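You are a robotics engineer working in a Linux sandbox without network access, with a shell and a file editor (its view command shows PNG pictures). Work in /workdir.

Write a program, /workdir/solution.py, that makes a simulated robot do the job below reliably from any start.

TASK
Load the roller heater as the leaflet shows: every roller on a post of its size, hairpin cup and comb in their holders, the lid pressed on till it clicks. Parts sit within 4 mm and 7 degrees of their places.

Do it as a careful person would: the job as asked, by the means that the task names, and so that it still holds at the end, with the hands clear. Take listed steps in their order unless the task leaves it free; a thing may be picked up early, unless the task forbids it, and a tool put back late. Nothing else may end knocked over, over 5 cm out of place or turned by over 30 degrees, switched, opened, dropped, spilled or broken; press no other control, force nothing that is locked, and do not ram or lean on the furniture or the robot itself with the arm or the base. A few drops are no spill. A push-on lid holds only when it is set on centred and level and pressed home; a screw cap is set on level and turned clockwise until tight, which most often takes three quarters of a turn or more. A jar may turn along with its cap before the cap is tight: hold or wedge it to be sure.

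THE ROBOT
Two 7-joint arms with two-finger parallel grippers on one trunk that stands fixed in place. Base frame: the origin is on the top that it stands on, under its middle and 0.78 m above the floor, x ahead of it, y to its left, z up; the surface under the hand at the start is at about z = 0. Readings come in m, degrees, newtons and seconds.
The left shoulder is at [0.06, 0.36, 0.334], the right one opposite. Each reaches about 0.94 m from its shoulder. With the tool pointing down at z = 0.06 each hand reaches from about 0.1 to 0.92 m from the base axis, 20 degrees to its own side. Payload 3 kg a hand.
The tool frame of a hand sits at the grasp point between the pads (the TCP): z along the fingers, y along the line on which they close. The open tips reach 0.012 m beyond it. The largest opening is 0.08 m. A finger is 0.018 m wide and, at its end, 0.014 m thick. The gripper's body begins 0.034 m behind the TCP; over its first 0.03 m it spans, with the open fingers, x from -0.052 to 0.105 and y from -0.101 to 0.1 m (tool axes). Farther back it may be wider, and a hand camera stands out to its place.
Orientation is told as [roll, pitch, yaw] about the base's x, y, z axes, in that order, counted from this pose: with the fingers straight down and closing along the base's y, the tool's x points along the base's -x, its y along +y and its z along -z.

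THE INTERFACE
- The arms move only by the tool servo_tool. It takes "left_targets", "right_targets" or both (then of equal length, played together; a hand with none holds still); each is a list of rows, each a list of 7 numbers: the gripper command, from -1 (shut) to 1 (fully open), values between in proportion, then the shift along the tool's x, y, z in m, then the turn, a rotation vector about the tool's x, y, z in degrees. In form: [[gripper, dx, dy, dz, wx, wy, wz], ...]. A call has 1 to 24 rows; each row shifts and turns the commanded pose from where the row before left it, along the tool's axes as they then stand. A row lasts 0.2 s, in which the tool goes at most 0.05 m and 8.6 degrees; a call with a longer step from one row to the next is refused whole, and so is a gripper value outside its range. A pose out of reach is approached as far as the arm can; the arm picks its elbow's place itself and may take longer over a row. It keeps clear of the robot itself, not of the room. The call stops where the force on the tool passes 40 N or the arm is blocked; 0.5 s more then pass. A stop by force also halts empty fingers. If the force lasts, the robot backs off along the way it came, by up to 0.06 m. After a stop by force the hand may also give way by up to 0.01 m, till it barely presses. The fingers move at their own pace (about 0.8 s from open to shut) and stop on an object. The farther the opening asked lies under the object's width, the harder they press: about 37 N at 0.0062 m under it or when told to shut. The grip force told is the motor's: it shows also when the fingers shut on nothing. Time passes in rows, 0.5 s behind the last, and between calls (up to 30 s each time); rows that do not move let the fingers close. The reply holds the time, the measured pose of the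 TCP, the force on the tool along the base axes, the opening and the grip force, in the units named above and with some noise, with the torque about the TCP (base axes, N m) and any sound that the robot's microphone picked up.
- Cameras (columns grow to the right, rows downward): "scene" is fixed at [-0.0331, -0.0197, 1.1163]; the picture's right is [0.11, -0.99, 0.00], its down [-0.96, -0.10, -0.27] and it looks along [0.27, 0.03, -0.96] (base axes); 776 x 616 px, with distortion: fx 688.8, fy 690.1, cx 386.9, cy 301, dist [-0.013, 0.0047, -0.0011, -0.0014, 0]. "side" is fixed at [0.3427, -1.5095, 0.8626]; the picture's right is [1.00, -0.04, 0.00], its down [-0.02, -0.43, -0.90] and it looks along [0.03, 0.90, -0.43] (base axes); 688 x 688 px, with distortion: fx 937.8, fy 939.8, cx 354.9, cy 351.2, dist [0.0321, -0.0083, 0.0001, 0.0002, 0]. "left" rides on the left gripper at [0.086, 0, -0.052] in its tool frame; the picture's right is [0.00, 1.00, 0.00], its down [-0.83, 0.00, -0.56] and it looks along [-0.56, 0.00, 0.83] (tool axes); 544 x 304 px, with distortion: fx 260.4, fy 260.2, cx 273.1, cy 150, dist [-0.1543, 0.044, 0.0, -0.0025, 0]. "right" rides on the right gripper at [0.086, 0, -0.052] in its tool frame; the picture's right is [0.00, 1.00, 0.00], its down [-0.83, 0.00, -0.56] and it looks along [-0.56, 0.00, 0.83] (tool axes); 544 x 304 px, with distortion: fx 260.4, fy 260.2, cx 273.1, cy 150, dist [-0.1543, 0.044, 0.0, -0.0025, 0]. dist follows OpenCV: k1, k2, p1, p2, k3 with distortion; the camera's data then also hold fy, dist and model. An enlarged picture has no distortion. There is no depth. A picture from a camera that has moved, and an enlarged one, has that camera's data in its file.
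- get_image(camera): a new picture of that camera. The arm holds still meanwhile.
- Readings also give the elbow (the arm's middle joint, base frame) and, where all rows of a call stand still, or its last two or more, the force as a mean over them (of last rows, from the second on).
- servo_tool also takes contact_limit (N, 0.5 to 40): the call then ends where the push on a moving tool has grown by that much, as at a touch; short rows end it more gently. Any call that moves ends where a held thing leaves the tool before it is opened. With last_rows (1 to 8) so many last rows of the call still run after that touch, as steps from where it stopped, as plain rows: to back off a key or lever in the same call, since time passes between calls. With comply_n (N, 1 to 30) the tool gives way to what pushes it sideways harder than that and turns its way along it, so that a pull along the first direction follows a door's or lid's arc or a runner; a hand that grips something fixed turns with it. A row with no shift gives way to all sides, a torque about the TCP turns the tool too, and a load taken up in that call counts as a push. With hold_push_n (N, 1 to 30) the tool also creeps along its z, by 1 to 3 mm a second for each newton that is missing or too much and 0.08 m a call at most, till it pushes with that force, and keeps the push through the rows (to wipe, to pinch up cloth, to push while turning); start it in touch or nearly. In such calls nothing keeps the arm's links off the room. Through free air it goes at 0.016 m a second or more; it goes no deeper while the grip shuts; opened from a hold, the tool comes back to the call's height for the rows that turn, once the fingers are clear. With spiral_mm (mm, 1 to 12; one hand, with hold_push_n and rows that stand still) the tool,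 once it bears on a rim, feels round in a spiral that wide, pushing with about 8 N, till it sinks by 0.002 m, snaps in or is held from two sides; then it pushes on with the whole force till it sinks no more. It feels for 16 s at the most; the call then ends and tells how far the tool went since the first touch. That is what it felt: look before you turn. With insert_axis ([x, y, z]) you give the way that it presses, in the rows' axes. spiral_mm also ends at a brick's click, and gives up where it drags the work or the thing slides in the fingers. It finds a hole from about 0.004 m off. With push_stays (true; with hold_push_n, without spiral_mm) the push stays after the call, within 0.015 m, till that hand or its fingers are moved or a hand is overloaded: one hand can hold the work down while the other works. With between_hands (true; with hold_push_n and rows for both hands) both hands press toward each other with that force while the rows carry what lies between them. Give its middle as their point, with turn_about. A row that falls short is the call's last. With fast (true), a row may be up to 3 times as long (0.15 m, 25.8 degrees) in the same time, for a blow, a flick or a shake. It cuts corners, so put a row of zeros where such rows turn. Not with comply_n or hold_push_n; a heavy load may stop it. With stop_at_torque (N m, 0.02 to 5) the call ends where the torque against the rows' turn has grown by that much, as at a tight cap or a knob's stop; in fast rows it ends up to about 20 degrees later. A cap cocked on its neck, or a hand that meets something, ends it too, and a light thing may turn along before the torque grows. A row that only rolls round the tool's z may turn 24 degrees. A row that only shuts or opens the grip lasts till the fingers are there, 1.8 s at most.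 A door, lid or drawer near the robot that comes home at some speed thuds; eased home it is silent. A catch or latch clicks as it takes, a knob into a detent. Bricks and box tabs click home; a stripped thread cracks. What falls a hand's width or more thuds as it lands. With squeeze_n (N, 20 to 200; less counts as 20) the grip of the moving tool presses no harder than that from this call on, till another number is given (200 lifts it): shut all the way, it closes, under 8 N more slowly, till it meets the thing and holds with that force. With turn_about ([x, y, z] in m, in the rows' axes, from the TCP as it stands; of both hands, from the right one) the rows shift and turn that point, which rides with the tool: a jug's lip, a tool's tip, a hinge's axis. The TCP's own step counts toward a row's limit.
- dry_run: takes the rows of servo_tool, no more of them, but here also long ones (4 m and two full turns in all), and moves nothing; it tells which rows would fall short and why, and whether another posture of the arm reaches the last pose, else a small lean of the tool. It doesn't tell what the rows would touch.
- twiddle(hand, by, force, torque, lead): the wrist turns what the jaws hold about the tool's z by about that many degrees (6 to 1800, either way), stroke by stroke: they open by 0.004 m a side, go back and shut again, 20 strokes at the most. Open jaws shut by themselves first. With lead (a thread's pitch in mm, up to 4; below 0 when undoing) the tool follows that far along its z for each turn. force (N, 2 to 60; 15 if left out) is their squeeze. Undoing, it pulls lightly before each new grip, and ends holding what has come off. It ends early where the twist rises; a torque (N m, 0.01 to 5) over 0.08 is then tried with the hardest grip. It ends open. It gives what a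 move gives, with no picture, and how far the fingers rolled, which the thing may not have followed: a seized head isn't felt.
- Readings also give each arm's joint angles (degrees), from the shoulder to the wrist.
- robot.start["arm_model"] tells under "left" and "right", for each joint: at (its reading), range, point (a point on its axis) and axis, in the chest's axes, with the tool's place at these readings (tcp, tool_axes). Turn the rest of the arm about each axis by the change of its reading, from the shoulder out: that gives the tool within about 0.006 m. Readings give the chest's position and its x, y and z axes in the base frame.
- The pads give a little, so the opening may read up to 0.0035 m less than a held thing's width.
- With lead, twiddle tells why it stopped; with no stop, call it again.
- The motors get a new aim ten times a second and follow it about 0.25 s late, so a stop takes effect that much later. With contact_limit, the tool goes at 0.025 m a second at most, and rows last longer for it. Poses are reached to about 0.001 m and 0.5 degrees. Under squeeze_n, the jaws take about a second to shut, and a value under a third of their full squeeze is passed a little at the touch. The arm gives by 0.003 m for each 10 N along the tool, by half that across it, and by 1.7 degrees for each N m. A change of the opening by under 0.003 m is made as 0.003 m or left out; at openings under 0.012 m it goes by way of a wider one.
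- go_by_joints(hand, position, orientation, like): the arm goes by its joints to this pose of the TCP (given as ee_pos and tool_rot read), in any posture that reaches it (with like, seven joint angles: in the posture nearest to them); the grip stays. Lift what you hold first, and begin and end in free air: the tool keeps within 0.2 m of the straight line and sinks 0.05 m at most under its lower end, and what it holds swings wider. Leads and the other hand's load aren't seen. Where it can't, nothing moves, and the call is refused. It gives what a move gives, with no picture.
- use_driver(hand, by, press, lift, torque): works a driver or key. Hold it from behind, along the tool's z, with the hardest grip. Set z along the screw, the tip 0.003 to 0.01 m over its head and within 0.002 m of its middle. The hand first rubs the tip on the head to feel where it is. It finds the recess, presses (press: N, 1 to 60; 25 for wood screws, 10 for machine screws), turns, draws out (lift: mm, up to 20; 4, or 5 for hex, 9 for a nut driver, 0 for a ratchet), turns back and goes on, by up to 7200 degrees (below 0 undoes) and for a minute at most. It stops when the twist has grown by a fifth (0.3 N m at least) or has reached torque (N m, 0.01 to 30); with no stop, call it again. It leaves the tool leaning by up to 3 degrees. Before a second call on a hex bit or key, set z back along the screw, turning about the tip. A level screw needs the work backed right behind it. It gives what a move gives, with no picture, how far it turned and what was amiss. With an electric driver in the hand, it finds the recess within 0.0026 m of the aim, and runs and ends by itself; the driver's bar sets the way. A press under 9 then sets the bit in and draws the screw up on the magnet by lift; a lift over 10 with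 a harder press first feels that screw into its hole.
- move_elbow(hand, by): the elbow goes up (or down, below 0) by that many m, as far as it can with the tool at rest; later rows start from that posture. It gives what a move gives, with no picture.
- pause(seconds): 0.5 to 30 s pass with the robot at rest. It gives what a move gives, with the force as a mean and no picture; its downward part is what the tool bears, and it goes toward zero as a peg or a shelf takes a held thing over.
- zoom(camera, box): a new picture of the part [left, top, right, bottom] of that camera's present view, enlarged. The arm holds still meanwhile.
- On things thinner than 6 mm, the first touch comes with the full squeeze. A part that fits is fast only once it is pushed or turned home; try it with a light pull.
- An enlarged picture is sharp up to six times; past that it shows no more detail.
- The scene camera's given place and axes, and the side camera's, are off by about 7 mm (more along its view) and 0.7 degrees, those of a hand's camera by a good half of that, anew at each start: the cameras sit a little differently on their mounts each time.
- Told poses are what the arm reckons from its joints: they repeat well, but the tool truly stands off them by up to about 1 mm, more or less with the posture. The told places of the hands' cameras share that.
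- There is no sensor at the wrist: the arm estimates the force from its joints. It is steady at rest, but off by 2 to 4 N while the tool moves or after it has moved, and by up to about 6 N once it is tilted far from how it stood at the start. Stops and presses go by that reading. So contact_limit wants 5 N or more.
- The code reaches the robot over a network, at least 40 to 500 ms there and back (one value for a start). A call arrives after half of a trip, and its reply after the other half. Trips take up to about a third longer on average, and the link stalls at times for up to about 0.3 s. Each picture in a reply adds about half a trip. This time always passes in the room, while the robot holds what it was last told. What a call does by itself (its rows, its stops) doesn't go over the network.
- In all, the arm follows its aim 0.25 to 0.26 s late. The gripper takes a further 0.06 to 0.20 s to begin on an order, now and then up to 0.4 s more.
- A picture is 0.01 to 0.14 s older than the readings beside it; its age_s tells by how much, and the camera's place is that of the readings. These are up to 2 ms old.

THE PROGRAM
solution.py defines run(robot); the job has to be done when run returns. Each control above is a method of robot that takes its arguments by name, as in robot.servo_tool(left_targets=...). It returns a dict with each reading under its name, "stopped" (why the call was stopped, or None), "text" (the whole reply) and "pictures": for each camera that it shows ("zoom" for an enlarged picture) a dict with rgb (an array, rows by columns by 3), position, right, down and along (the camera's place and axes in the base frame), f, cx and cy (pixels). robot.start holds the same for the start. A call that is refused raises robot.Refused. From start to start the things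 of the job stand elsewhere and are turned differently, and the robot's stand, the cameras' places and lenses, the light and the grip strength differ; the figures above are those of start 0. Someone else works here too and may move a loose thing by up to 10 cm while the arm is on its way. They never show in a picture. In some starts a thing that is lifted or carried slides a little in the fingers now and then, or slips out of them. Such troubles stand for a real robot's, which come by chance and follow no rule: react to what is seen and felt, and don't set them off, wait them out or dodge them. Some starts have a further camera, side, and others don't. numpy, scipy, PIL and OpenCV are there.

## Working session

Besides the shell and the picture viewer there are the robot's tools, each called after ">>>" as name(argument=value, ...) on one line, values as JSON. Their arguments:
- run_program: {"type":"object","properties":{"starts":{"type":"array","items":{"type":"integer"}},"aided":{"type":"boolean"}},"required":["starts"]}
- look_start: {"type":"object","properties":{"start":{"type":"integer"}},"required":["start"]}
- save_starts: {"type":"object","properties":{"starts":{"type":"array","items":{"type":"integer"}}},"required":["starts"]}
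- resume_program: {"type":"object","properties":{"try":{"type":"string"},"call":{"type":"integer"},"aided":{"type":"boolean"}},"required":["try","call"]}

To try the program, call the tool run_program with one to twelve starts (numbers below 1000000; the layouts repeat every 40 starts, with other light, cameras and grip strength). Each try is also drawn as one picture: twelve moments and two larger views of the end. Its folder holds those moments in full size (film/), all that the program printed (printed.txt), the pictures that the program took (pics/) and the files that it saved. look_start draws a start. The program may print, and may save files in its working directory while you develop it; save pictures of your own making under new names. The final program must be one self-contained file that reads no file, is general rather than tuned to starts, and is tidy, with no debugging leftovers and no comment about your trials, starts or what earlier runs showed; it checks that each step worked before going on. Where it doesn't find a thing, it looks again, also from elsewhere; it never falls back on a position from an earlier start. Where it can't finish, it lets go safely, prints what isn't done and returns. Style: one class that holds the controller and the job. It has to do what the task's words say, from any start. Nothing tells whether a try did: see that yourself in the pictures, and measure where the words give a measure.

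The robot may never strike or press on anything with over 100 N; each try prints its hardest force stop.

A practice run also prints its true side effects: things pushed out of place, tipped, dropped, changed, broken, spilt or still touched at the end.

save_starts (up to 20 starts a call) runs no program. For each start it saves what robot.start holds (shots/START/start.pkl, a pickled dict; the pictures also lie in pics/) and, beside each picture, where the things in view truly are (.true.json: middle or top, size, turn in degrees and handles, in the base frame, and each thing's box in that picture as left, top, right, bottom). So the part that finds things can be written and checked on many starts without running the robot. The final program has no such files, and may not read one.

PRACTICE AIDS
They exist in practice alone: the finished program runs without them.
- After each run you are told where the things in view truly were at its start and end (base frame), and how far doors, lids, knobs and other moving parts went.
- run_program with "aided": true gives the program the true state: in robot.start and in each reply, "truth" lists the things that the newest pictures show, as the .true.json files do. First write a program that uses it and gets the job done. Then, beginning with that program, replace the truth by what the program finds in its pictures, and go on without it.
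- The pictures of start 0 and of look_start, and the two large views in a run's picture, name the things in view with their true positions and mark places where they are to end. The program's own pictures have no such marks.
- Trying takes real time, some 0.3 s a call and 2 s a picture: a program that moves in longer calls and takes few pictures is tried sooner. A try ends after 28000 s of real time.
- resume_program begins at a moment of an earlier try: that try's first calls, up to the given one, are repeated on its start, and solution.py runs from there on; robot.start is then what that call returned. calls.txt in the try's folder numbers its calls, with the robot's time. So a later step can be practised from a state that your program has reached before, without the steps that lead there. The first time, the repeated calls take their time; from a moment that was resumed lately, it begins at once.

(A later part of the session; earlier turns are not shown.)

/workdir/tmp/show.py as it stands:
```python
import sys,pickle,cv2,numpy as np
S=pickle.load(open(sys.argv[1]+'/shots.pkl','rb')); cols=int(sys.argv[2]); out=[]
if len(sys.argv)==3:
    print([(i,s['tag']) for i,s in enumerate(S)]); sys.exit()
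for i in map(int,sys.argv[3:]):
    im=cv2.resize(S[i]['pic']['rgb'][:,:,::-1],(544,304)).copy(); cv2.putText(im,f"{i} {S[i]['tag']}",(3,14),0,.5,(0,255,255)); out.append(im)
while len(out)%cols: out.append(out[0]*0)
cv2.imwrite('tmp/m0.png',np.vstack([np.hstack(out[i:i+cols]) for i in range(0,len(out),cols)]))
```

```bash
cd /workdir; grep -vE "SNAP" runs/022_start208/log.txt | grep -nE "TAKE|Setback|SEAT|MEET|SETDOWN|GONE|SURVEY|REFUSED" | cut -c1-150 | head -70
```

```text
4:SURVEY shots 15 18 missing {} seated 0
5:TAKE large [ 0.3393 -0.0956  0.0401]  right 0.6 0.0229 
14:Setback: the large part slipped out of the right hand
16:SURVEY shots 21 24 missing {} seated 0
17:TAKE large [ 0.3396 -0.0957  0.0411]  left 0.7 0.0185 
26:SEAT left 0 0 0.7 0.0119
33:SURVEY shots 28 31 missing {} seated 1
34:TAKE large [ 0.267  -0.2393  0.0403]  left 1.8 0.0309 
43:SEAT left 1 0 0.9 0.0119
50:SURVEY shots 35 38 missing {} seated 2
51:TAKE large [ 0.4109 -0.1675  0.0406]  right 1.5 0.0131 
60:Setback: the large part slipped out of the right hand
61:  GONE large [ 0.4123 -0.1678  0.0408] None 0.0 err 
62:SURVEY shots 41 44 missing {} seated 2
63:TAKE large [ 0.4827 -0.0954  0.0411]  right 1.5 0.0162 
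72:SEAT right 2 0 1.7 0.0119
79:SURVEY shots 48 51 missing {} seated 3
80:TAKE large [ 0.4514 -0.1365  0.029 ] lying left 9.6 0.0098 
89:SETDOWN
94:  GONE large [ 0.3054 -0.1548  0.0295] None 0.0 err 
95:SURVEY shots 55 76 missing {'large': 1} seated 3
96:TAKE medium [ 0.1951 -0.0251  0.0311]  left 1.1 0.0119 
100:Setback: the medium part is not as it was
102:  GONE medium [ 0.1958 -0.0256  0.0321] None 0.0 err 
103:SURVEY shots 79 82 missing {'large': 1} seated 3
104:TAKE medium [ 0.2547 -0.3361  0.0405]  left 4.1 0.0115 
109:Setback: the left hand ended 16 mm from its goal (None)
111:SURVEY shots 85 88 missing {'large': 1} seated 3
112:TAKE medium [ 0.2547 -0.3347  0.0422]  left 3.4 0.0468 
117:Setback: the left hand ended 18 mm from its goal (None)
119:SURVEY shots 91 94 missing {'large': 1} seated 3
120:TAKE medium [ 0.255  -0.336   0.0409]  left 3.7 0.0214 
125:Setback: the left hand ended 18 mm from its goal (None)
127:SURVEY shots 97 100 missing {'large': 1} seated 3
128:TAKE medium [ 0.2554 -0.3358  0.0406]  left 4.9 0.0163 
131:Setback: the left hand ended 3 mm from its goal (stopped in row 2 (left hand): the force on the tool passed its limit at 40 N (the readings are fr
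133:SURVEY shots 102 105 missing {'large': 1} seated 3
134:TAKE medium [ 0.2552 -0.336   0.0412]  left 3.5 0.0298 
139:Setback: the left hand ended 17 mm from its goal (None)
141:SURVEY shots 108 111 missing {'large': 1} seated 3
142:TAKE medium [ 0.2555 -0.3359  0.0402]  left 5.4 0.0149 
147:Setback: the left hand ended 15 mm from its goal (None)
149:SURVEY shots 114 117 missing {'large': 1} seated 3
150:TAKE medium [ 0.2555 -0.3355  0.0407]  right 6.9 0.016 
159:SEAT right 0 0 5.2 0.0106
166:SURVEY shots 121 124 missing {'large': 1} seated 4
167:TAKE medium [ 0.4828 -0.1676  0.0406]  right 1.4 0.0471 
176:SEAT right 1 0 1.7 0.0109
183:SURVEY shots 128 131 missing {'large': 1} seated 5
184:TAKE medium [ 0.1759 -0.032   0.0313]  left 2.3 0.0307 
187:Setback: the left hand ended 3 mm from its goal (stopped in row 3 (left hand): the force on the tool passed its limit at 73 N (the readings are fr
189:SURVEY shots 133 136 missing {'large': 1} seated 5
190:TAKE medium [ 0.1759 -0.0321  0.0321]  left 2.5 0.042 
195:Setback: the left hand ended 18 mm from its goal (stopped in row 1 (left hand): the force on the tool passed its limit at 48 N (the readings are f
197:SURVEY shots 139 142 missing {'large': 1} seated 5
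198:TAKE medium [ 0.1761 -0.0306  0.0319]  right 2.6 0.036 
207:SEAT right 2 0 2.2 0.0109
214:SURVEY shots 146 149 missing {'large': 1} seated 6
215:TAKE small [ 0.4106 -0.0954  0.041 ]  right 1.0 0.0246 
224:Setback: the small part slipped out of the right hand
225:SURVEY shots 152 155 missing {'large': 1} seated 6
226:TAKE small [ 0.4103 -0.0967  0.0399]  left 1.1 0.0215 
232:Setback: the left hand ended 16 mm from its goal (None)
234:SURVEY shots 158 161 missing {'large': 1} seated 6
235:TAKE small [ 0.4093 -0.0966  0.0417]  right 1.3 0.0341 
244:SEAT right 0 0 1.4 0.0101
251:SURVEY shots 165 168 missing {'large': 1} seated 7
252:TAKE small [ 0.3971 -0.3208  0.039 ]  left 1.9 0.0161 
255:Setback: the left hand ended 4 mm from its goal (None)
257:SURVEY shots 170 173 missing {'large': 1} seated 7
```

```bash
cd /workdir; sed -n '/TAKE large . 0.4514/,/SURVEY/p' runs/022_start208/log.txt | cut -c1-200 | head -24;  sed -n '/TAKE medium . 0.2547 -0.3361/,/SURVEY/p' runs/022_start208/log.txt | cut -c1-200; python tmp/show.py runs/022_start208 2 52 53 54 77
```

```text
TAKE large [ 0.4514 -0.1365  0.029 ] lying left 9.6 0.0098 
  #144 servo l {} t=246.2 p=[0.3993, 0.5973, 0.5311] rot=[-0.2, 0.0, 0.0] F=[-0.3, -0.1, -1.6] T=[-0.17, 0.11, 0.08] w=0.0777 g=0.1 stop=None []
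  SNAP 53 left take large
  SIGHT large moved [-0.7 -0.5 -0. ] err  [0.84 1.  ]
  #150 servo l {} t=255.5 p=[0.451, -0.1365, 0.0698] rot=[1.9, -9.1, -50.4] F=[-0.7, -0.2, -0.4] T=[-0.07, 0.03, 0.04] w=0.0777 g=0.1 stop=None []
  SNAP 54 left take large
  SIGHT large moved [1.7 1.1 0. ] err  [0.69 0.73]
  #152 servo l {} t=256.7 p=[0.4529, -0.1353, 0.0551] rot=[1.6, -8.7, -50.8] F=[-0.7, 0.8, -0.5] T=[-0.11, -0.01, 0.06] w=0.0777 g=0.1 stop=None []
  #153 servo l {'contact_limit': 10} t=258.4 p=[0.453, -0.1353, 0.0302] rot=[1.6, -8.8, -50.8] F=[0.7, 0.0, -1.2] T=[-0.14, -0.06, -0.05] w=0.0777 g=0.1 stop=None []
  #154 servo l {'squeeze_n': 40} t=260.1 p=[0.4533, -0.1357, 0.0325] rot=[1.8, -9.2, -51.3] F=[0.7, 0.5, 2.7] T=[-0.11, 0.0, -0.02] w=0.0522 g=31.6 stop=None []
  #155 servo l {} t=261.8 p=[0.4525, -0.1354, 0.1398] rot=[1.6, -8.9, -51.2] F=[0.0, 1.0, -2.7] T=[-0.12, -0.16, 0.0] w=0.0522 g=31.6 stop=None []
SETDOWN
  #157 servo l {} t=265.4 p=[0.3056, -0.155, 0.0478] rot=[0.1, 0.0, -90.2] F=[-0.4, 1.2, -0.4] T=[-0.11, 0.04, 0.04] w=0.0522 g=30.9 stop=None []
  #158 servo l {'contact_limit': 6} t=267.1 p=[0.3054, -0.1558, 0.0329] rot=[0.1, 0.0, -90.1] F=[-0.9, -0.5, 0.5] T=[0.02, -0.04, 0.04] w=0.0522 g=30.8 stop=stopped in row 4 (left hand): the force on 
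  #159 servo l {} t=268.4 p=[0.3057, -0.1546, 0.0327] rot=[0.1, 0.0, -90.1] F=[-0.4, -0.7, -1.4] T=[-0.09, -0.02, 0.06] w=0.08 g=0.1 stop=None []
  #160 servo l {} t=269.5 p=[0.3058, -0.1539, 0.0828] rot=[0.1, 0.0, -90.2] F=[-0.1, 0.4, -1.5] T=[-0.21, 0.08, -0.06] w=0.08 g=0.1 stop=None []
  GONE large [ 0.3054 -0.1548  0.0295] None 0.0 err 
  SNAP 59 left survey
  SNAP 60 left survey
  SNAP 61 right survey
  SNAP 62 left survey
  SNAP 63 right survey
  SNAP 64 right survey
  SNAP 65 right survey
TAKE medium [ 0.2547 -0.3361  0.0405]  left 4.1 0.0115 
  SNAP 83 left take medium
  SIGHT medium moved [ 2.7 -1.1  0.7] err  [0.96 1.  ]
  #236 servo l {} t=417.8 p=[0.257, -0.3391, 0.1043] rot=[0.4, -0.1, -135.0] F=[0.2, -0.5, 4.8] T=[-0.08, 0.03, 0.11] w=0.0522 g=27.4 stop=None []
  SNAP 84 left take medium
  SIGHT medium moved [ 0.4 -0.4  1.1] err  [0.75 1.  ]
  #238 servo l {} t=419.0 p=[0.2574, -0.3439, 0.102] rot=[1.8, -0.8, -135.1] F=[-0.1, -5.8, 23.2] T=[-0.75, -0.13, 0.12] w=0.0522 g=27.2 stop=None []
Setback: the left hand ended 16 mm from its goal (None)
  #239 servo l {} t=420.0 p=[0.2583, -0.3391, 0.1323] rot=[0.1, 0.0, -135.1] F=[1.2, -1.0, -1.1] T=[0.05, 0.19, 0.05] w=0.0522 g=18.9 stop=None []
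SURVEY shots 85 88 missing {'large': 1} seated 3
```

View /workdir/tmp/m0.png

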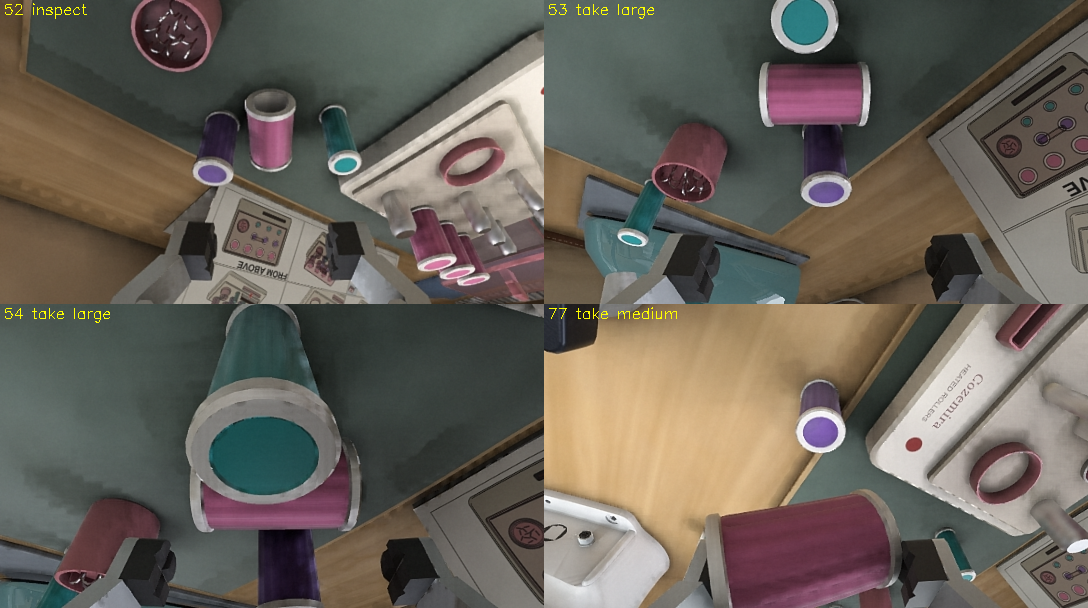

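```bash
cd /workdir; grep -vE "SNAP|CAUGHT" runs/022_start214/log.txt | tac | sed '/TAKE comb/q' | tac | sed -n '/SURVEY/,$p' | awk '!/^  #/ || n++<48' | cut -c1-185; grep -A7 "TAKE large . 0.11" runs/017_start102/log.txt | cut -c1-170;  grep -A12 "TAKE large . 0.11" runs/017_start102/log.txt | grep squeeze | cut -c1-170
```

```text
SURVEY shots 112 115 missing {} seated 12
TAKE lid [0.4563 0.3291 0.0521]  left 1.0 0.0329 
  #377 servo l {} t=569.0 p=[0.3989, 0.5973, 0.5303] rot=[-0.1, -0.2, -0.1] F=[-1.6, 1.1, 1.2] T=[0.07, -0.02, -0.06] w=0.0296 g=0.0 stop=None []
  SIGHT lid moved [ 1.1 -0.4 -0.3] err  [0.91 0.75]
  #381 servo l {} t=572.9 p=[0.4572, 0.3286, 0.1488] rot=[-0.1, 0.0, -92.9] F=[0.4, -0.3, 1.3] T=[0.12, 0.06, 0.21] w=0.0296 g=0.1 stop=None []
  SIGHT lid moved [-0.1 -0.6  0.3] err  [0.93 0.64]
  #383 servo l {} t=574.0 p=[0.4575, 0.3286, 0.1345] rot=[-0.1, 0.0, -93.4] F=[-0.3, 0.0, 1.1] T=[-0.04, 0.06, 0.11] w=0.0296 g=0.1 stop=None []
  #384 servo l {'contact_limit': 10} t=575.7 p=[0.4575, 0.3284, 0.1093] rot=[-0.1, 0.0, -93.4] F=[0.0, 0.2, 1.7] T=[0.09, 0.15, 0.03] w=0.0296 g=0.0 stop=None []
  #385 servo l {'squeeze_n': 40} t=576.9 p=[0.4574, 0.3284, 0.1092] rot=[0.0, 0.0, -93.3] F=[-0.6, 0.1, 1.8] T=[0.31, 0.12, 0.09] w=0.0139 g=21.2 stop=None []
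  #386 servo l {} t=578.6 p=[0.4575, 0.3283, 0.2194] rot=[-0.1, 0.0, -93.4] F=[-0.4, 1.4, -0.9] T=[-0.07, 0.05, 0.02] w=0.0139 g=21.0 stop=None []
SETDOWN
  #388 servo l {} t=581.5 p=[0.442, 0.3513, 0.1232] rot=[-0.1, 0.0, -93.4] F=[0.4, -0.2, -0.4] T=[-0.09, 0.18, 0.04] w=0.0139 g=21.1 stop=None []
  #389 servo l {'contact_limit': 6} t=583.1 p=[0.4421, 0.3514, 0.1091] rot=[0.0, 0.0, -93.4] F=[-0.7, -0.7, 0.4] T=[0.25, 0.1, 0.1] w=0.0139 g=20.3 stop=stopped in row 4 (left hand): th
  #390 servo l {} t=584.2 p=[0.4421, 0.3514, 0.1091] rot=[0.0, -0.1, -93.4] F=[-0.7, -0.3, 1.1] T=[0.05, 0.01, 0.05] w=0.0259 g=0.0 stop=None []
  #391 servo l {} t=585.5 p=[0.4419, 0.3514, 0.1589] rot=[0.0, 0.0, -93.4] F=[0.5, 1.0, 0.1] T=[-0.09, 0.16, -0.08] w=0.0259 g=0.0 stop=None []
SURVEY shots 118 121 missing {} seated 12
TAKE lid [0.4417 0.3525 0.0521]  left 0.8 0.0484 
  #397 servo l {} t=590.2 p=[0.3984, 0.5972, 0.5305] rot=[-0.2, 0.0, -0.2] F=[-1.6, 0.7, 1.6] T=[0.05, -0.14, -0.03] w=0.0299 g=0.1 stop=None []
  SIGHT lid moved [ 1.  -1.3 -0.2] err  [0.93 0.75]
  #401 servo l {} t=594.0 p=[0.4423, 0.3514, 0.1491] rot=[-0.1, 0.0, -93.3] F=[0.1, 0.0, 0.2] T=[0.02, 0.1, 0.09] w=0.0299 g=0.0 stop=None []
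  SIGHT lid moved [-0.1 -0.1  0.3] err  [0.92 0.64]
  #403 servo l {} t=595.1 p=[0.4427, 0.3517, 0.1338] rot=[0.1, 0.1, -93.3] F=[-1.1, -0.9, -0.2] T=[0.16, -0.13, 0.19] w=0.0299 g=0.0 stop=None []
  #404 servo l {'contact_limit': 10} t=596.8 p=[0.4429, 0.3516, 0.1097] rot=[0.1, 0.1, -93.3] F=[-0.5, -0.2, 0.9] T=[0.03, -0.02, -0.02] w=0.0299 g=0.0 stop=None []
  #405 servo l {'squeeze_n': 40} t=598.0 p=[0.4428, 0.3518, 0.1092] rot=[0.1, 0.1, -93.3] F=[-0.9, 0.0, 1.2] T=[0.23, 0.04, 0.06] w=0.0139 g=20.6 stop=None []
  #406 servo l {} t=599.9 p=[0.4424, 0.3519, 0.2198] rot=[0.1, 0.1, -93.3] F=[0.0, 1.4, -0.2] T=[-0.15, 0.09, -0.02] w=0.0139 g=20.7 stop=None []
SETDOWN
  #408 servo l {} t=602.2 p=[0.4425, 0.3518, 0.1237] rot=[-0.2, 0.1, -93.3] F=[-0.5, 0.1, 0.7] T=[0.01, 0.1, 0.05] w=0.0139 g=21.0 stop=None []
  #409 servo l {'contact_limit': 6} t=603.8 p=[0.4421, 0.352, 0.1089] rot=[-0.1, 0.1, -93.3] F=[-0.4, -0.2, 0.2] T=[-0.07, -0.07, 0.06] w=0.0139 g=21.1 stop=stopped in row 4 (left hand)
  #410 servo l {} t=604.9 p=[0.4421, 0.352, 0.109] rot=[-0.1, 0.1, -93.3] F=[-0.4, 0.0, 1.5] T=[-0.01, -0.04, 0.07] w=0.0259 g=0.0 stop=None []
  #411 servo l {} t=606.2 p=[0.4421, 0.3527, 0.1591] rot=[-0.1, 0.1, -93.3] F=[-0.3, 0.3, 0.2] T=[0.03, 0.03, 0.03] w=0.0259 g=0.1 stop=None []
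SURVEY shots 124 127 missing {} seated 12
TAKE lid [0.4418 0.3527 0.0519]  left 0.8 0.0481 
  #417 servo l {} t=611.0 p=[0.3986, 0.5967, 0.5303] rot=[-0.1, 0.0, -0.1] F=[-0.3, 1.9, 1.1] T=[-0.13, 0.02, -0.12] w=0.0299 g=0.0 stop=None []
  SIGHT lid moved [ 0.6 -1.7 -0.2] err  [0.93 0.75]
  #421 servo l {} t=615.0 p=[0.442, 0.3512, 0.1488] rot=[0.0, -0.1, -93.3] F=[-0.5, -0.5, 1.5] T=[0.06, 0.04, -0.05] w=0.0299 g=0.1 stop=None []
  SIGHT lid moved [ 0.1 -0.   0.5] err  [0.91 0.62]
  #423 servo l {} t=616.1 p=[0.4431, 0.351, 0.1336] rot=[0.0, -0.1, -93.2] F=[-0.4, -0.1, 1.9] T=[0.03, 0.06, 0.06] w=0.0299 g=0.0 stop=None []
  #424 servo l {'contact_limit': 10} t=617.8 p=[0.4432, 0.3508, 0.1089] rot=[0.0, -0.1, -93.3] F=[-1.3, 0.0, 0.9] T=[0.08, -0.09, 0.12] w=0.0299 g=0.1 stop=None []
  #425 servo l {'squeeze_n': 40} t=619.0 p=[0.443, 0.3509, 0.1088] rot=[0.0, -0.1, -93.3] F=[-1.3, 0.1, 1.2] T=[0.2, 0.06, 0.08] w=0.0139 g=20.6 stop=None []
  #426 servo l {} t=620.7 p=[0.4429, 0.3514, 0.2195] rot=[0.0, -0.1, -93.3] F=[-0.3, 1.6, -1.8] T=[-0.15, 0.01, -0.09] w=0.0139 g=21.0 stop=None []
SETDOWN
  #428 servo l {} t=623.0 p=[0.4418, 0.3505, 0.1233] rot=[0.0, -0.1, -93.3] F=[0.7, 1.1, 0.0] T=[-0.11, 0.04, 0.07] w=0.0139 g=20.7 stop=None []
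  #429 servo l {'contact_limit': 6} t=624.7 p=[0.4419, 0.3509, 0.109] rot=[0.0, 0.0, -93.3] F=[-0.3, 0.1, 0.9] T=[0.16, 0.09, 0.15] w=0.0139 g=21.1 stop=stopped in row 4 (left hand): th
  #430 servo l {} t=626.0 p=[0.4418, 0.351, 0.1091] rot=[0.0, -0.1, -93.3] F=[0.1, 0.1, 1.9] T=[0.07, 0.11, 0.07] w=0.0259 g=0.0 stop=None []
  #431 servo l {} t=627.3 p=[0.4415, 0.3511, 0.1588] rot=[0.0, -0.1, -93.3] F=[-0.8, 0.3, -0.1] T=[0.01, 0.0, -0.07] w=0.0259 g=0.0 stop=None []
SURVEY shots 130 133 missing {} seated 12
TAKE lid [0.4413 0.3523 0.0525]  left 1.2 0.0489 
  #437 servo l {} t=632.0 p=[0.3987, 0.5972, 0.5308] rot=[-0.1, -0.2, -0.2] F=[0.2, -0.3, 1.4] T=[0.06, 0.09, 0.04] w=0.0299 g=0.1 stop=None []
  SIGHT lid moved [ 0.8 -1.3 -0.2] err  [0.93 0.75]
  #441 servo l {} t=636.5 p=[0.4425, 0.3508, 0.149] rot=[-0.1, 0.0, -93.3] F=[-0.3, 1.3, 0.8] T=[-0.12, 0.13, 0.06] w=0.0299 g=0.0 stop=None []
  SIGHT lid moved [ 0.1 -0.2 -0.1] err  [0.91 0.64]
  #443 servo l {} t=637.6 p=[0.4424, 0.351, 0.1346] rot=[-0.1, 0.0, -93.3] F=[0.5, -0.2, 1.5] T=[0.08, 0.12, 0.07] w=0.0299 g=0.0 stop=None []
  #444 servo l {'contact_limit': 10} t=639.2 p=[0.4423, 0.351, 0.1094] rot=[0.0, 0.0, -93.3] F=[-0.4, -1.1, 0.3] T=[0.13, 0.05, 0.22] w=0.0299 g=0.0 stop=None []
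  #445 servo l {'squeeze_n': 40} t=640.5 p=[0.4421, 0.3511, 0.1093] rot=[0.0, 0.0, -93.3] F=[-0.6, -1.2, 0.1] T=[0.17, -0.03, 0.16] w=0.0139 g=20.7 stop=None []
  #446 servo l {} t=642.2 p=[0.4421, 0.3513, 0.2192] rot=[-0.1, 0.1, -93.2] F=[-0.9, 0.7, -1.8] T=[-0.01, -0.14, -0.12] w=0.0139 g=21.7 stop=None []
SETDOWN
  #448 servo l {} t=645.0 p=[0.4422, 0.3515, 0.1239] rot=[0.2, 0.0, -93.4] F=[0.3, -0.8, -0.5] T=[0.15, 0.21, 0.1] w=0.0138 g=21.3 stop=None []
  #449 servo l {'contact_limit': 6} t=646.4 p=[0.4417, 0.3512, 0.1144] rot=[0.2, 0.0, -93.4] F=[0.1, 0.8, 0.8] T=[-0.1, -0.01, -0.04] w=0.0138 g=20.7 stop=stopped in row 4 (left hand): 
  #450 servo l {} t=647.5 p=[0.4416, 0.3512, 0.1143] rot=[0.2, 0.0, -93.4] F=[-0.2, 0.8, 2.1] T=[-0.07, -0.01, -0.01] w=0.0257 g=0.1 stop=None []
  #451 servo l {} t=648.5 p=[0.4418, 0.3514, 0.1647] rot=[0.2, 0.0, -93.4] F=[-0.1, 0.4, 0.8] T=[-0.04, -0.03, -0.01] w=0.0257 g=0.1 stop=None []
SURVEY shots 136 139 missing {} seated 12
TAKE lid [0.4399 0.3516 0.0571]  left 1.1 0.0518 
  #457 servo l {} t=653.4 p=[0.3984, 0.5971, 0.5305] rot=[0.0, 0.0, 0.1] F=[-0.2, 1.3, 1.1] T=[-0.04, 0.1, -0.09] w=0.0298 g=0.1 stop=None []
  SIGHT lid moved [ 3.1  4.9 -0.2] err  [0.67 0.74]
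  #461 servo l {} t=657.4 p=[0.4427, 0.357, 0.154] rot=[0.1, -0.1, -92.8] F=[-0.7, 0.4, 1.8] T=[-0.07, -0.03, 0.17] w=0.0298 g=0.0 stop=None []
  SIGHT lid moved [ 0.  -2.3 -2. ] err  [0.69 0.63]
  #463 servo l {} t=658.5 p=[0.443, 0.3547, 0.1365] rot=[0.1, -0.1, -93.3] F=[-0.1, 0.1, 1.7] T=[0.0, 0.14, 0.04] w=0.0298 g=0.1 stop=None []
  #464 servo l {'contact_limit': 10} t=660.2 p=[0.4427, 0.3548, 0.1115] rot=[0.1, -0.1, -93.3] F=[0.2, 1.2, 0.8] T=[-0.07, 0.09, 0.04] w=0.0298 g=0.1 stop=None []
  #465 servo l {'squeeze_n': 40} t=661.4 p=[0.4425, 0.3538, 0.1125] rot=[0.1, -0.1, -93.4] F=[-1.1, 0.0, 2.0] T=[0.03, 0.1, 0.06] w=0.0138 g=20.9 stop=None []
  #466 servo l {} t=663.1 p=[0.4425, 0.354, 0.222] rot=[0.1, -0.1, -93.3] F=[-0.7, 0.3, -3.3] T=[0.06, 0.04, 0.12] w=0.0138 g=20.2 stop=None []
SETDOWN
  #468 servo l {} t=665.4 p=[0.4423, 0.3506, 0.1242] rot=[0.0, -0.3, -93.2] F=[-0.9, -0.4, -1.2] T=[0.04, -0.04, 0.12] w=0.0138 g=20.8 stop=None []
  #469 servo l {'contact_limit': 6} t=667.0 p=[0.4419, 0.3501, 0.1122] rot=[-0.1, -0.3, -93.2] F=[-0.5, 0.7, -1.8] T=[0.02, 0.11, 0.15] w=0.0138 g=20.7 stop=stopped in row 4 (left hand)
SURVEY shots 142 145 missing {} seated 12
Setback: no way to take the lid part
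SURVEY shots 146 149 missing {} seated 12
Setback: no way to take the lid part
SURVEY shots 150 153 missing {} seated 12
Setback: no way to take the lid part
SURVEY shots 154 157 missing {} seated 12
Setback: no way to take the lid part
SURVEY shots 158 161 missing {} seated 12
Setback: no way to take the lid part
SURVEY shots 162 165 missing {} seated 12
TAKE lid [0.441  0.3491 0.0533]  left 1.5 0.049 
  SIGHT lid moved [ 1.4 -0.5 -0.8] err  [0.91 0.75]
  SIGHT lid moved [-0.1 -1.  -0.2] err  [0.95 0.62]
SETDOWN
SURVEY shots 168 171 missing {} seated 12
TAKE lid [0.4414 0.3529 0.0523]  left 1.2 0.0488 
  SIGHT lid moved [ 1.  -1.5 -0.2] err  [0.94 0.75]
  SIGHT lid moved [-0.  -0.1  0.1] err  [0.93 0.63]
SETDOWN
SURVEY shots 174 177 missing {} seated 12
TAKE lid [0.4415 0.3523 0.0519]  left 1.0 0.0483 
  SIGHT lid moved [ 0.6 -1.7 -0. ] err  [0.94 0.75]
  SIGHT lid moved [ 0.2 -0.   0.5] err  [0.92 0.62]
Setback: the lid part slipped out of the left hand
SURVEY shots 180 183 missing {} seated 12
TAKE lid [0.4423 0.3524 0.0524]  left 1.1 0.0477 
  SIGHT lid moved [ 0.8  0.8 -0.5] err  [0.99 0.75]
  SIGHT lid moved [-0.   0.3  0.3] err  [0.97 0.63]
SETDOWN
SURVEY shots 186 189 missing {} seated 12
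TAKE lid [0.4416 0.3499 0.0521]  left 1.3 0.0481 
  SIGHT lid moved [ 0.8  0.8 -0.1] err  [0.99 0.75]
  SIGHT lid moved [-0.1  0.2  0.1] err  [0.99 0.62]
SETDOWN
SURVEY shots 192 195 missing {} seated 12
TAKE lid [0.4555 0.3487 0.0554]  left 1.1 0.0361 
  SIGHT lid moved [ 2.2 -2.4 -0.3] err  [0.83 0.75]
  SIGHT lid moved [ 0.1  3.4 -2. ] err  [0.97 0.62]
SETDOWN
SURVEY shots 198 201 missing {} seated 12
TAKE lid [0.4412 0.3507 0.0533]  left 0.9 0.0491 
  SIGHT lid moved [ 1.4  0.5 -0.7] err  [0.99 0.75]
  SIGHT lid moved [-0.2  0.6 -0.3] err  [0.96 0.64]
SETDOWN
SURVEY shots 204 207 missing {} seated 12
TAKE lid [0.4414 0.3498 0.0522]  left 0.9 0.0487 
  SIGHT lid moved [ 1.   1.1 -0.1] err  [1.   0.75]
  SIGHT lid moved [-0.   0.1  0.2] err  [0.96 0.64]
SETDOWN
SURVEY shots 210 213 missing {} seated 12
TAKE lid [0.4412 0.3495 0.0522]  left 1.0 0.0487 
  SIGHT lid moved [ 0.8  0.9 -0.2] err  [1.   0.75]
  SIGHT lid moved [ 0.2 -0.   0.3] err  [0.97 0.63]
SETDOWN
SURVEY shots 216 219 missing {} seated 12
TAKE lid [0.442  0.3497 0.0525]  left 1.1 0.0476 
  SIGHT lid moved [ 0.9  0.7 -0.5] err  [0.99 0.75]
  SIGHT lid moved [-0.   0.4  0.3] err  [0.96 0.64]
SETDOWN
SURVEY shots 222 225 missing {} seated 12
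TAKE lid [0.4416 0.3498 0.0522]  left 1.1 0.0479 
  SIGHT lid moved [ 0.7  0.8 -0.2] err  [1.   0.75]
  SIGHT lid moved [-0.1  0.1  0.4] err  [0.99 0.62]
SETDOWN
SURVEY shots 228 231 missing {} seated 12
TAKE lid [0.4415 0.3501 0.0524]  left 1.3 0.0487 
  SIGHT lid moved [ 1.3  0.9 -0.4] err  [1.   0.75]
  SIGHT lid moved [-0.3  0.4 -0.1] err  [1.   0.62]
SETDOWN
SURVEY shots 234 237 missing {} seated 12
TAKE lid [0.4417 0.3496 0.0522]  left 1.4 0.0483 
  SIGHT lid moved [ 1.   1.  -0.4] err  [0.99 0.75]
  SIGHT lid moved [-0.1  0.4  0.2] err  [0.97 0.64]
SETDOWN
SURVEY shots 240 243 missing {} seated 12
TAKE lid [0.4418 0.3499 0.0519]  left 1.4 0.0481 
  SIGHT lid moved [ 0.9  1.  -0.2] err  [0.99 0.75]
  SIGHT lid moved [-0.   0.3  0.3] err  [0.97 0.64]
SETDOWN
SURVEY shots 246 249 missing {} seated 12
TAKE lid [0.4418 0.3501 0.0523]  left 1.2 0.0484 
  SIGHT lid moved [ 1.   0.9 -0.3] err  [1.   0.75]
  SIGHT lid moved [0.  0.4 0.1] err  [1.   0.62]
SETDOWN
SURVEY shots 252 255 missing {} seated 12
TAKE lid [0.4416 0.3499 0.0519]  left 0.9 0.048 
  SIGHT lid moved [ 0.8  1.1 -0.2] err  [1.   0.75]
  SIGHT lid moved [-0.   0.2  0.5] err  [0.97 0.64]
Setback: the lid part slipped out of the left hand
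SURVEY shots 258 261 missing {} seated 12
TAKE lid [0.4421 0.3506 0.0521]  left 0.8 0.0477 
  SIGHT lid moved [ 0.6 -1.4 -0.2] err  [0.92 0.75]
  SIGHT lid moved [ 0.2 -0.3  0.5] err  [0.93 0.62]
SETDOWN
SURVEY shots 264 267 missing {} seated 12
TAKE lid [0.3803 0.3543 0.0591]  right 1.0 0.1026 
  SIGHT lid moved [ 1.6 -4.2 -0.2] err  [0.68 0.74]
  SIGHT lid moved [ 0.4  2.  -1.8] err  [0.71 0.62]
SEAT right 0 0 0.6 0.0188
  LOAD lid slid [-3.9  0.   7.9] 0.2 err  [0.9  0.53]
Setback: the lid part does not go into its seat
SETDOWN
Not loaded: lid (1)
TAKE large [ 0.1111 -0.2217  0.02  ] lying left 14.7 0.0026 
  #111 servo l {} t=242.7 p=[0.1608, -0.2, 0.1506] rot=[-0.2, -12.0, -156.2] F=[-0.6, 0.7, 1.7] T=[-0.07, 0.0, 0.12] w=0.0778 g=0.1 stop=None []
  SNAP 40 left take large
  SIGHT large moved [ 1.5 -0.3 -0. ] err  [0.85 1.  ]
  #117 servo l {} t=254.6 p=[0.1128, -0.2216, 0.0668] rot=[-2.2, -17.8, -92.0] F=[0.3, 0.4, 2.6] T=[-0.24, 0.12, 0.23] w=0.0778 g=0.1 stop=None []
  SNAP 41 left take large
  SIGHT large moved [ 0.1 -0.1  0. ] err  [0.85 1.  ]
  #119 servo l {} t=256.6 p=[0.113, -0.2221, 0.0522] rot=[-2.2, -17.8, -91.5] F=[-0.4, 1.3, 1.7] T=[-0.3, -0.23, 0.21] w=0.0778 g=0.0 stop=None []
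  #121 servo l {'squeeze_n': 40} t=260.7 p=[0.1133, -0.2222, 0.0269] rot=[-2.2, -17.8, -91.4] F=[-0.3, 0.9, 1.9] T=[-0.17, 0.0, 0.3] w=0.0619 g=26.3 stop=None []
```

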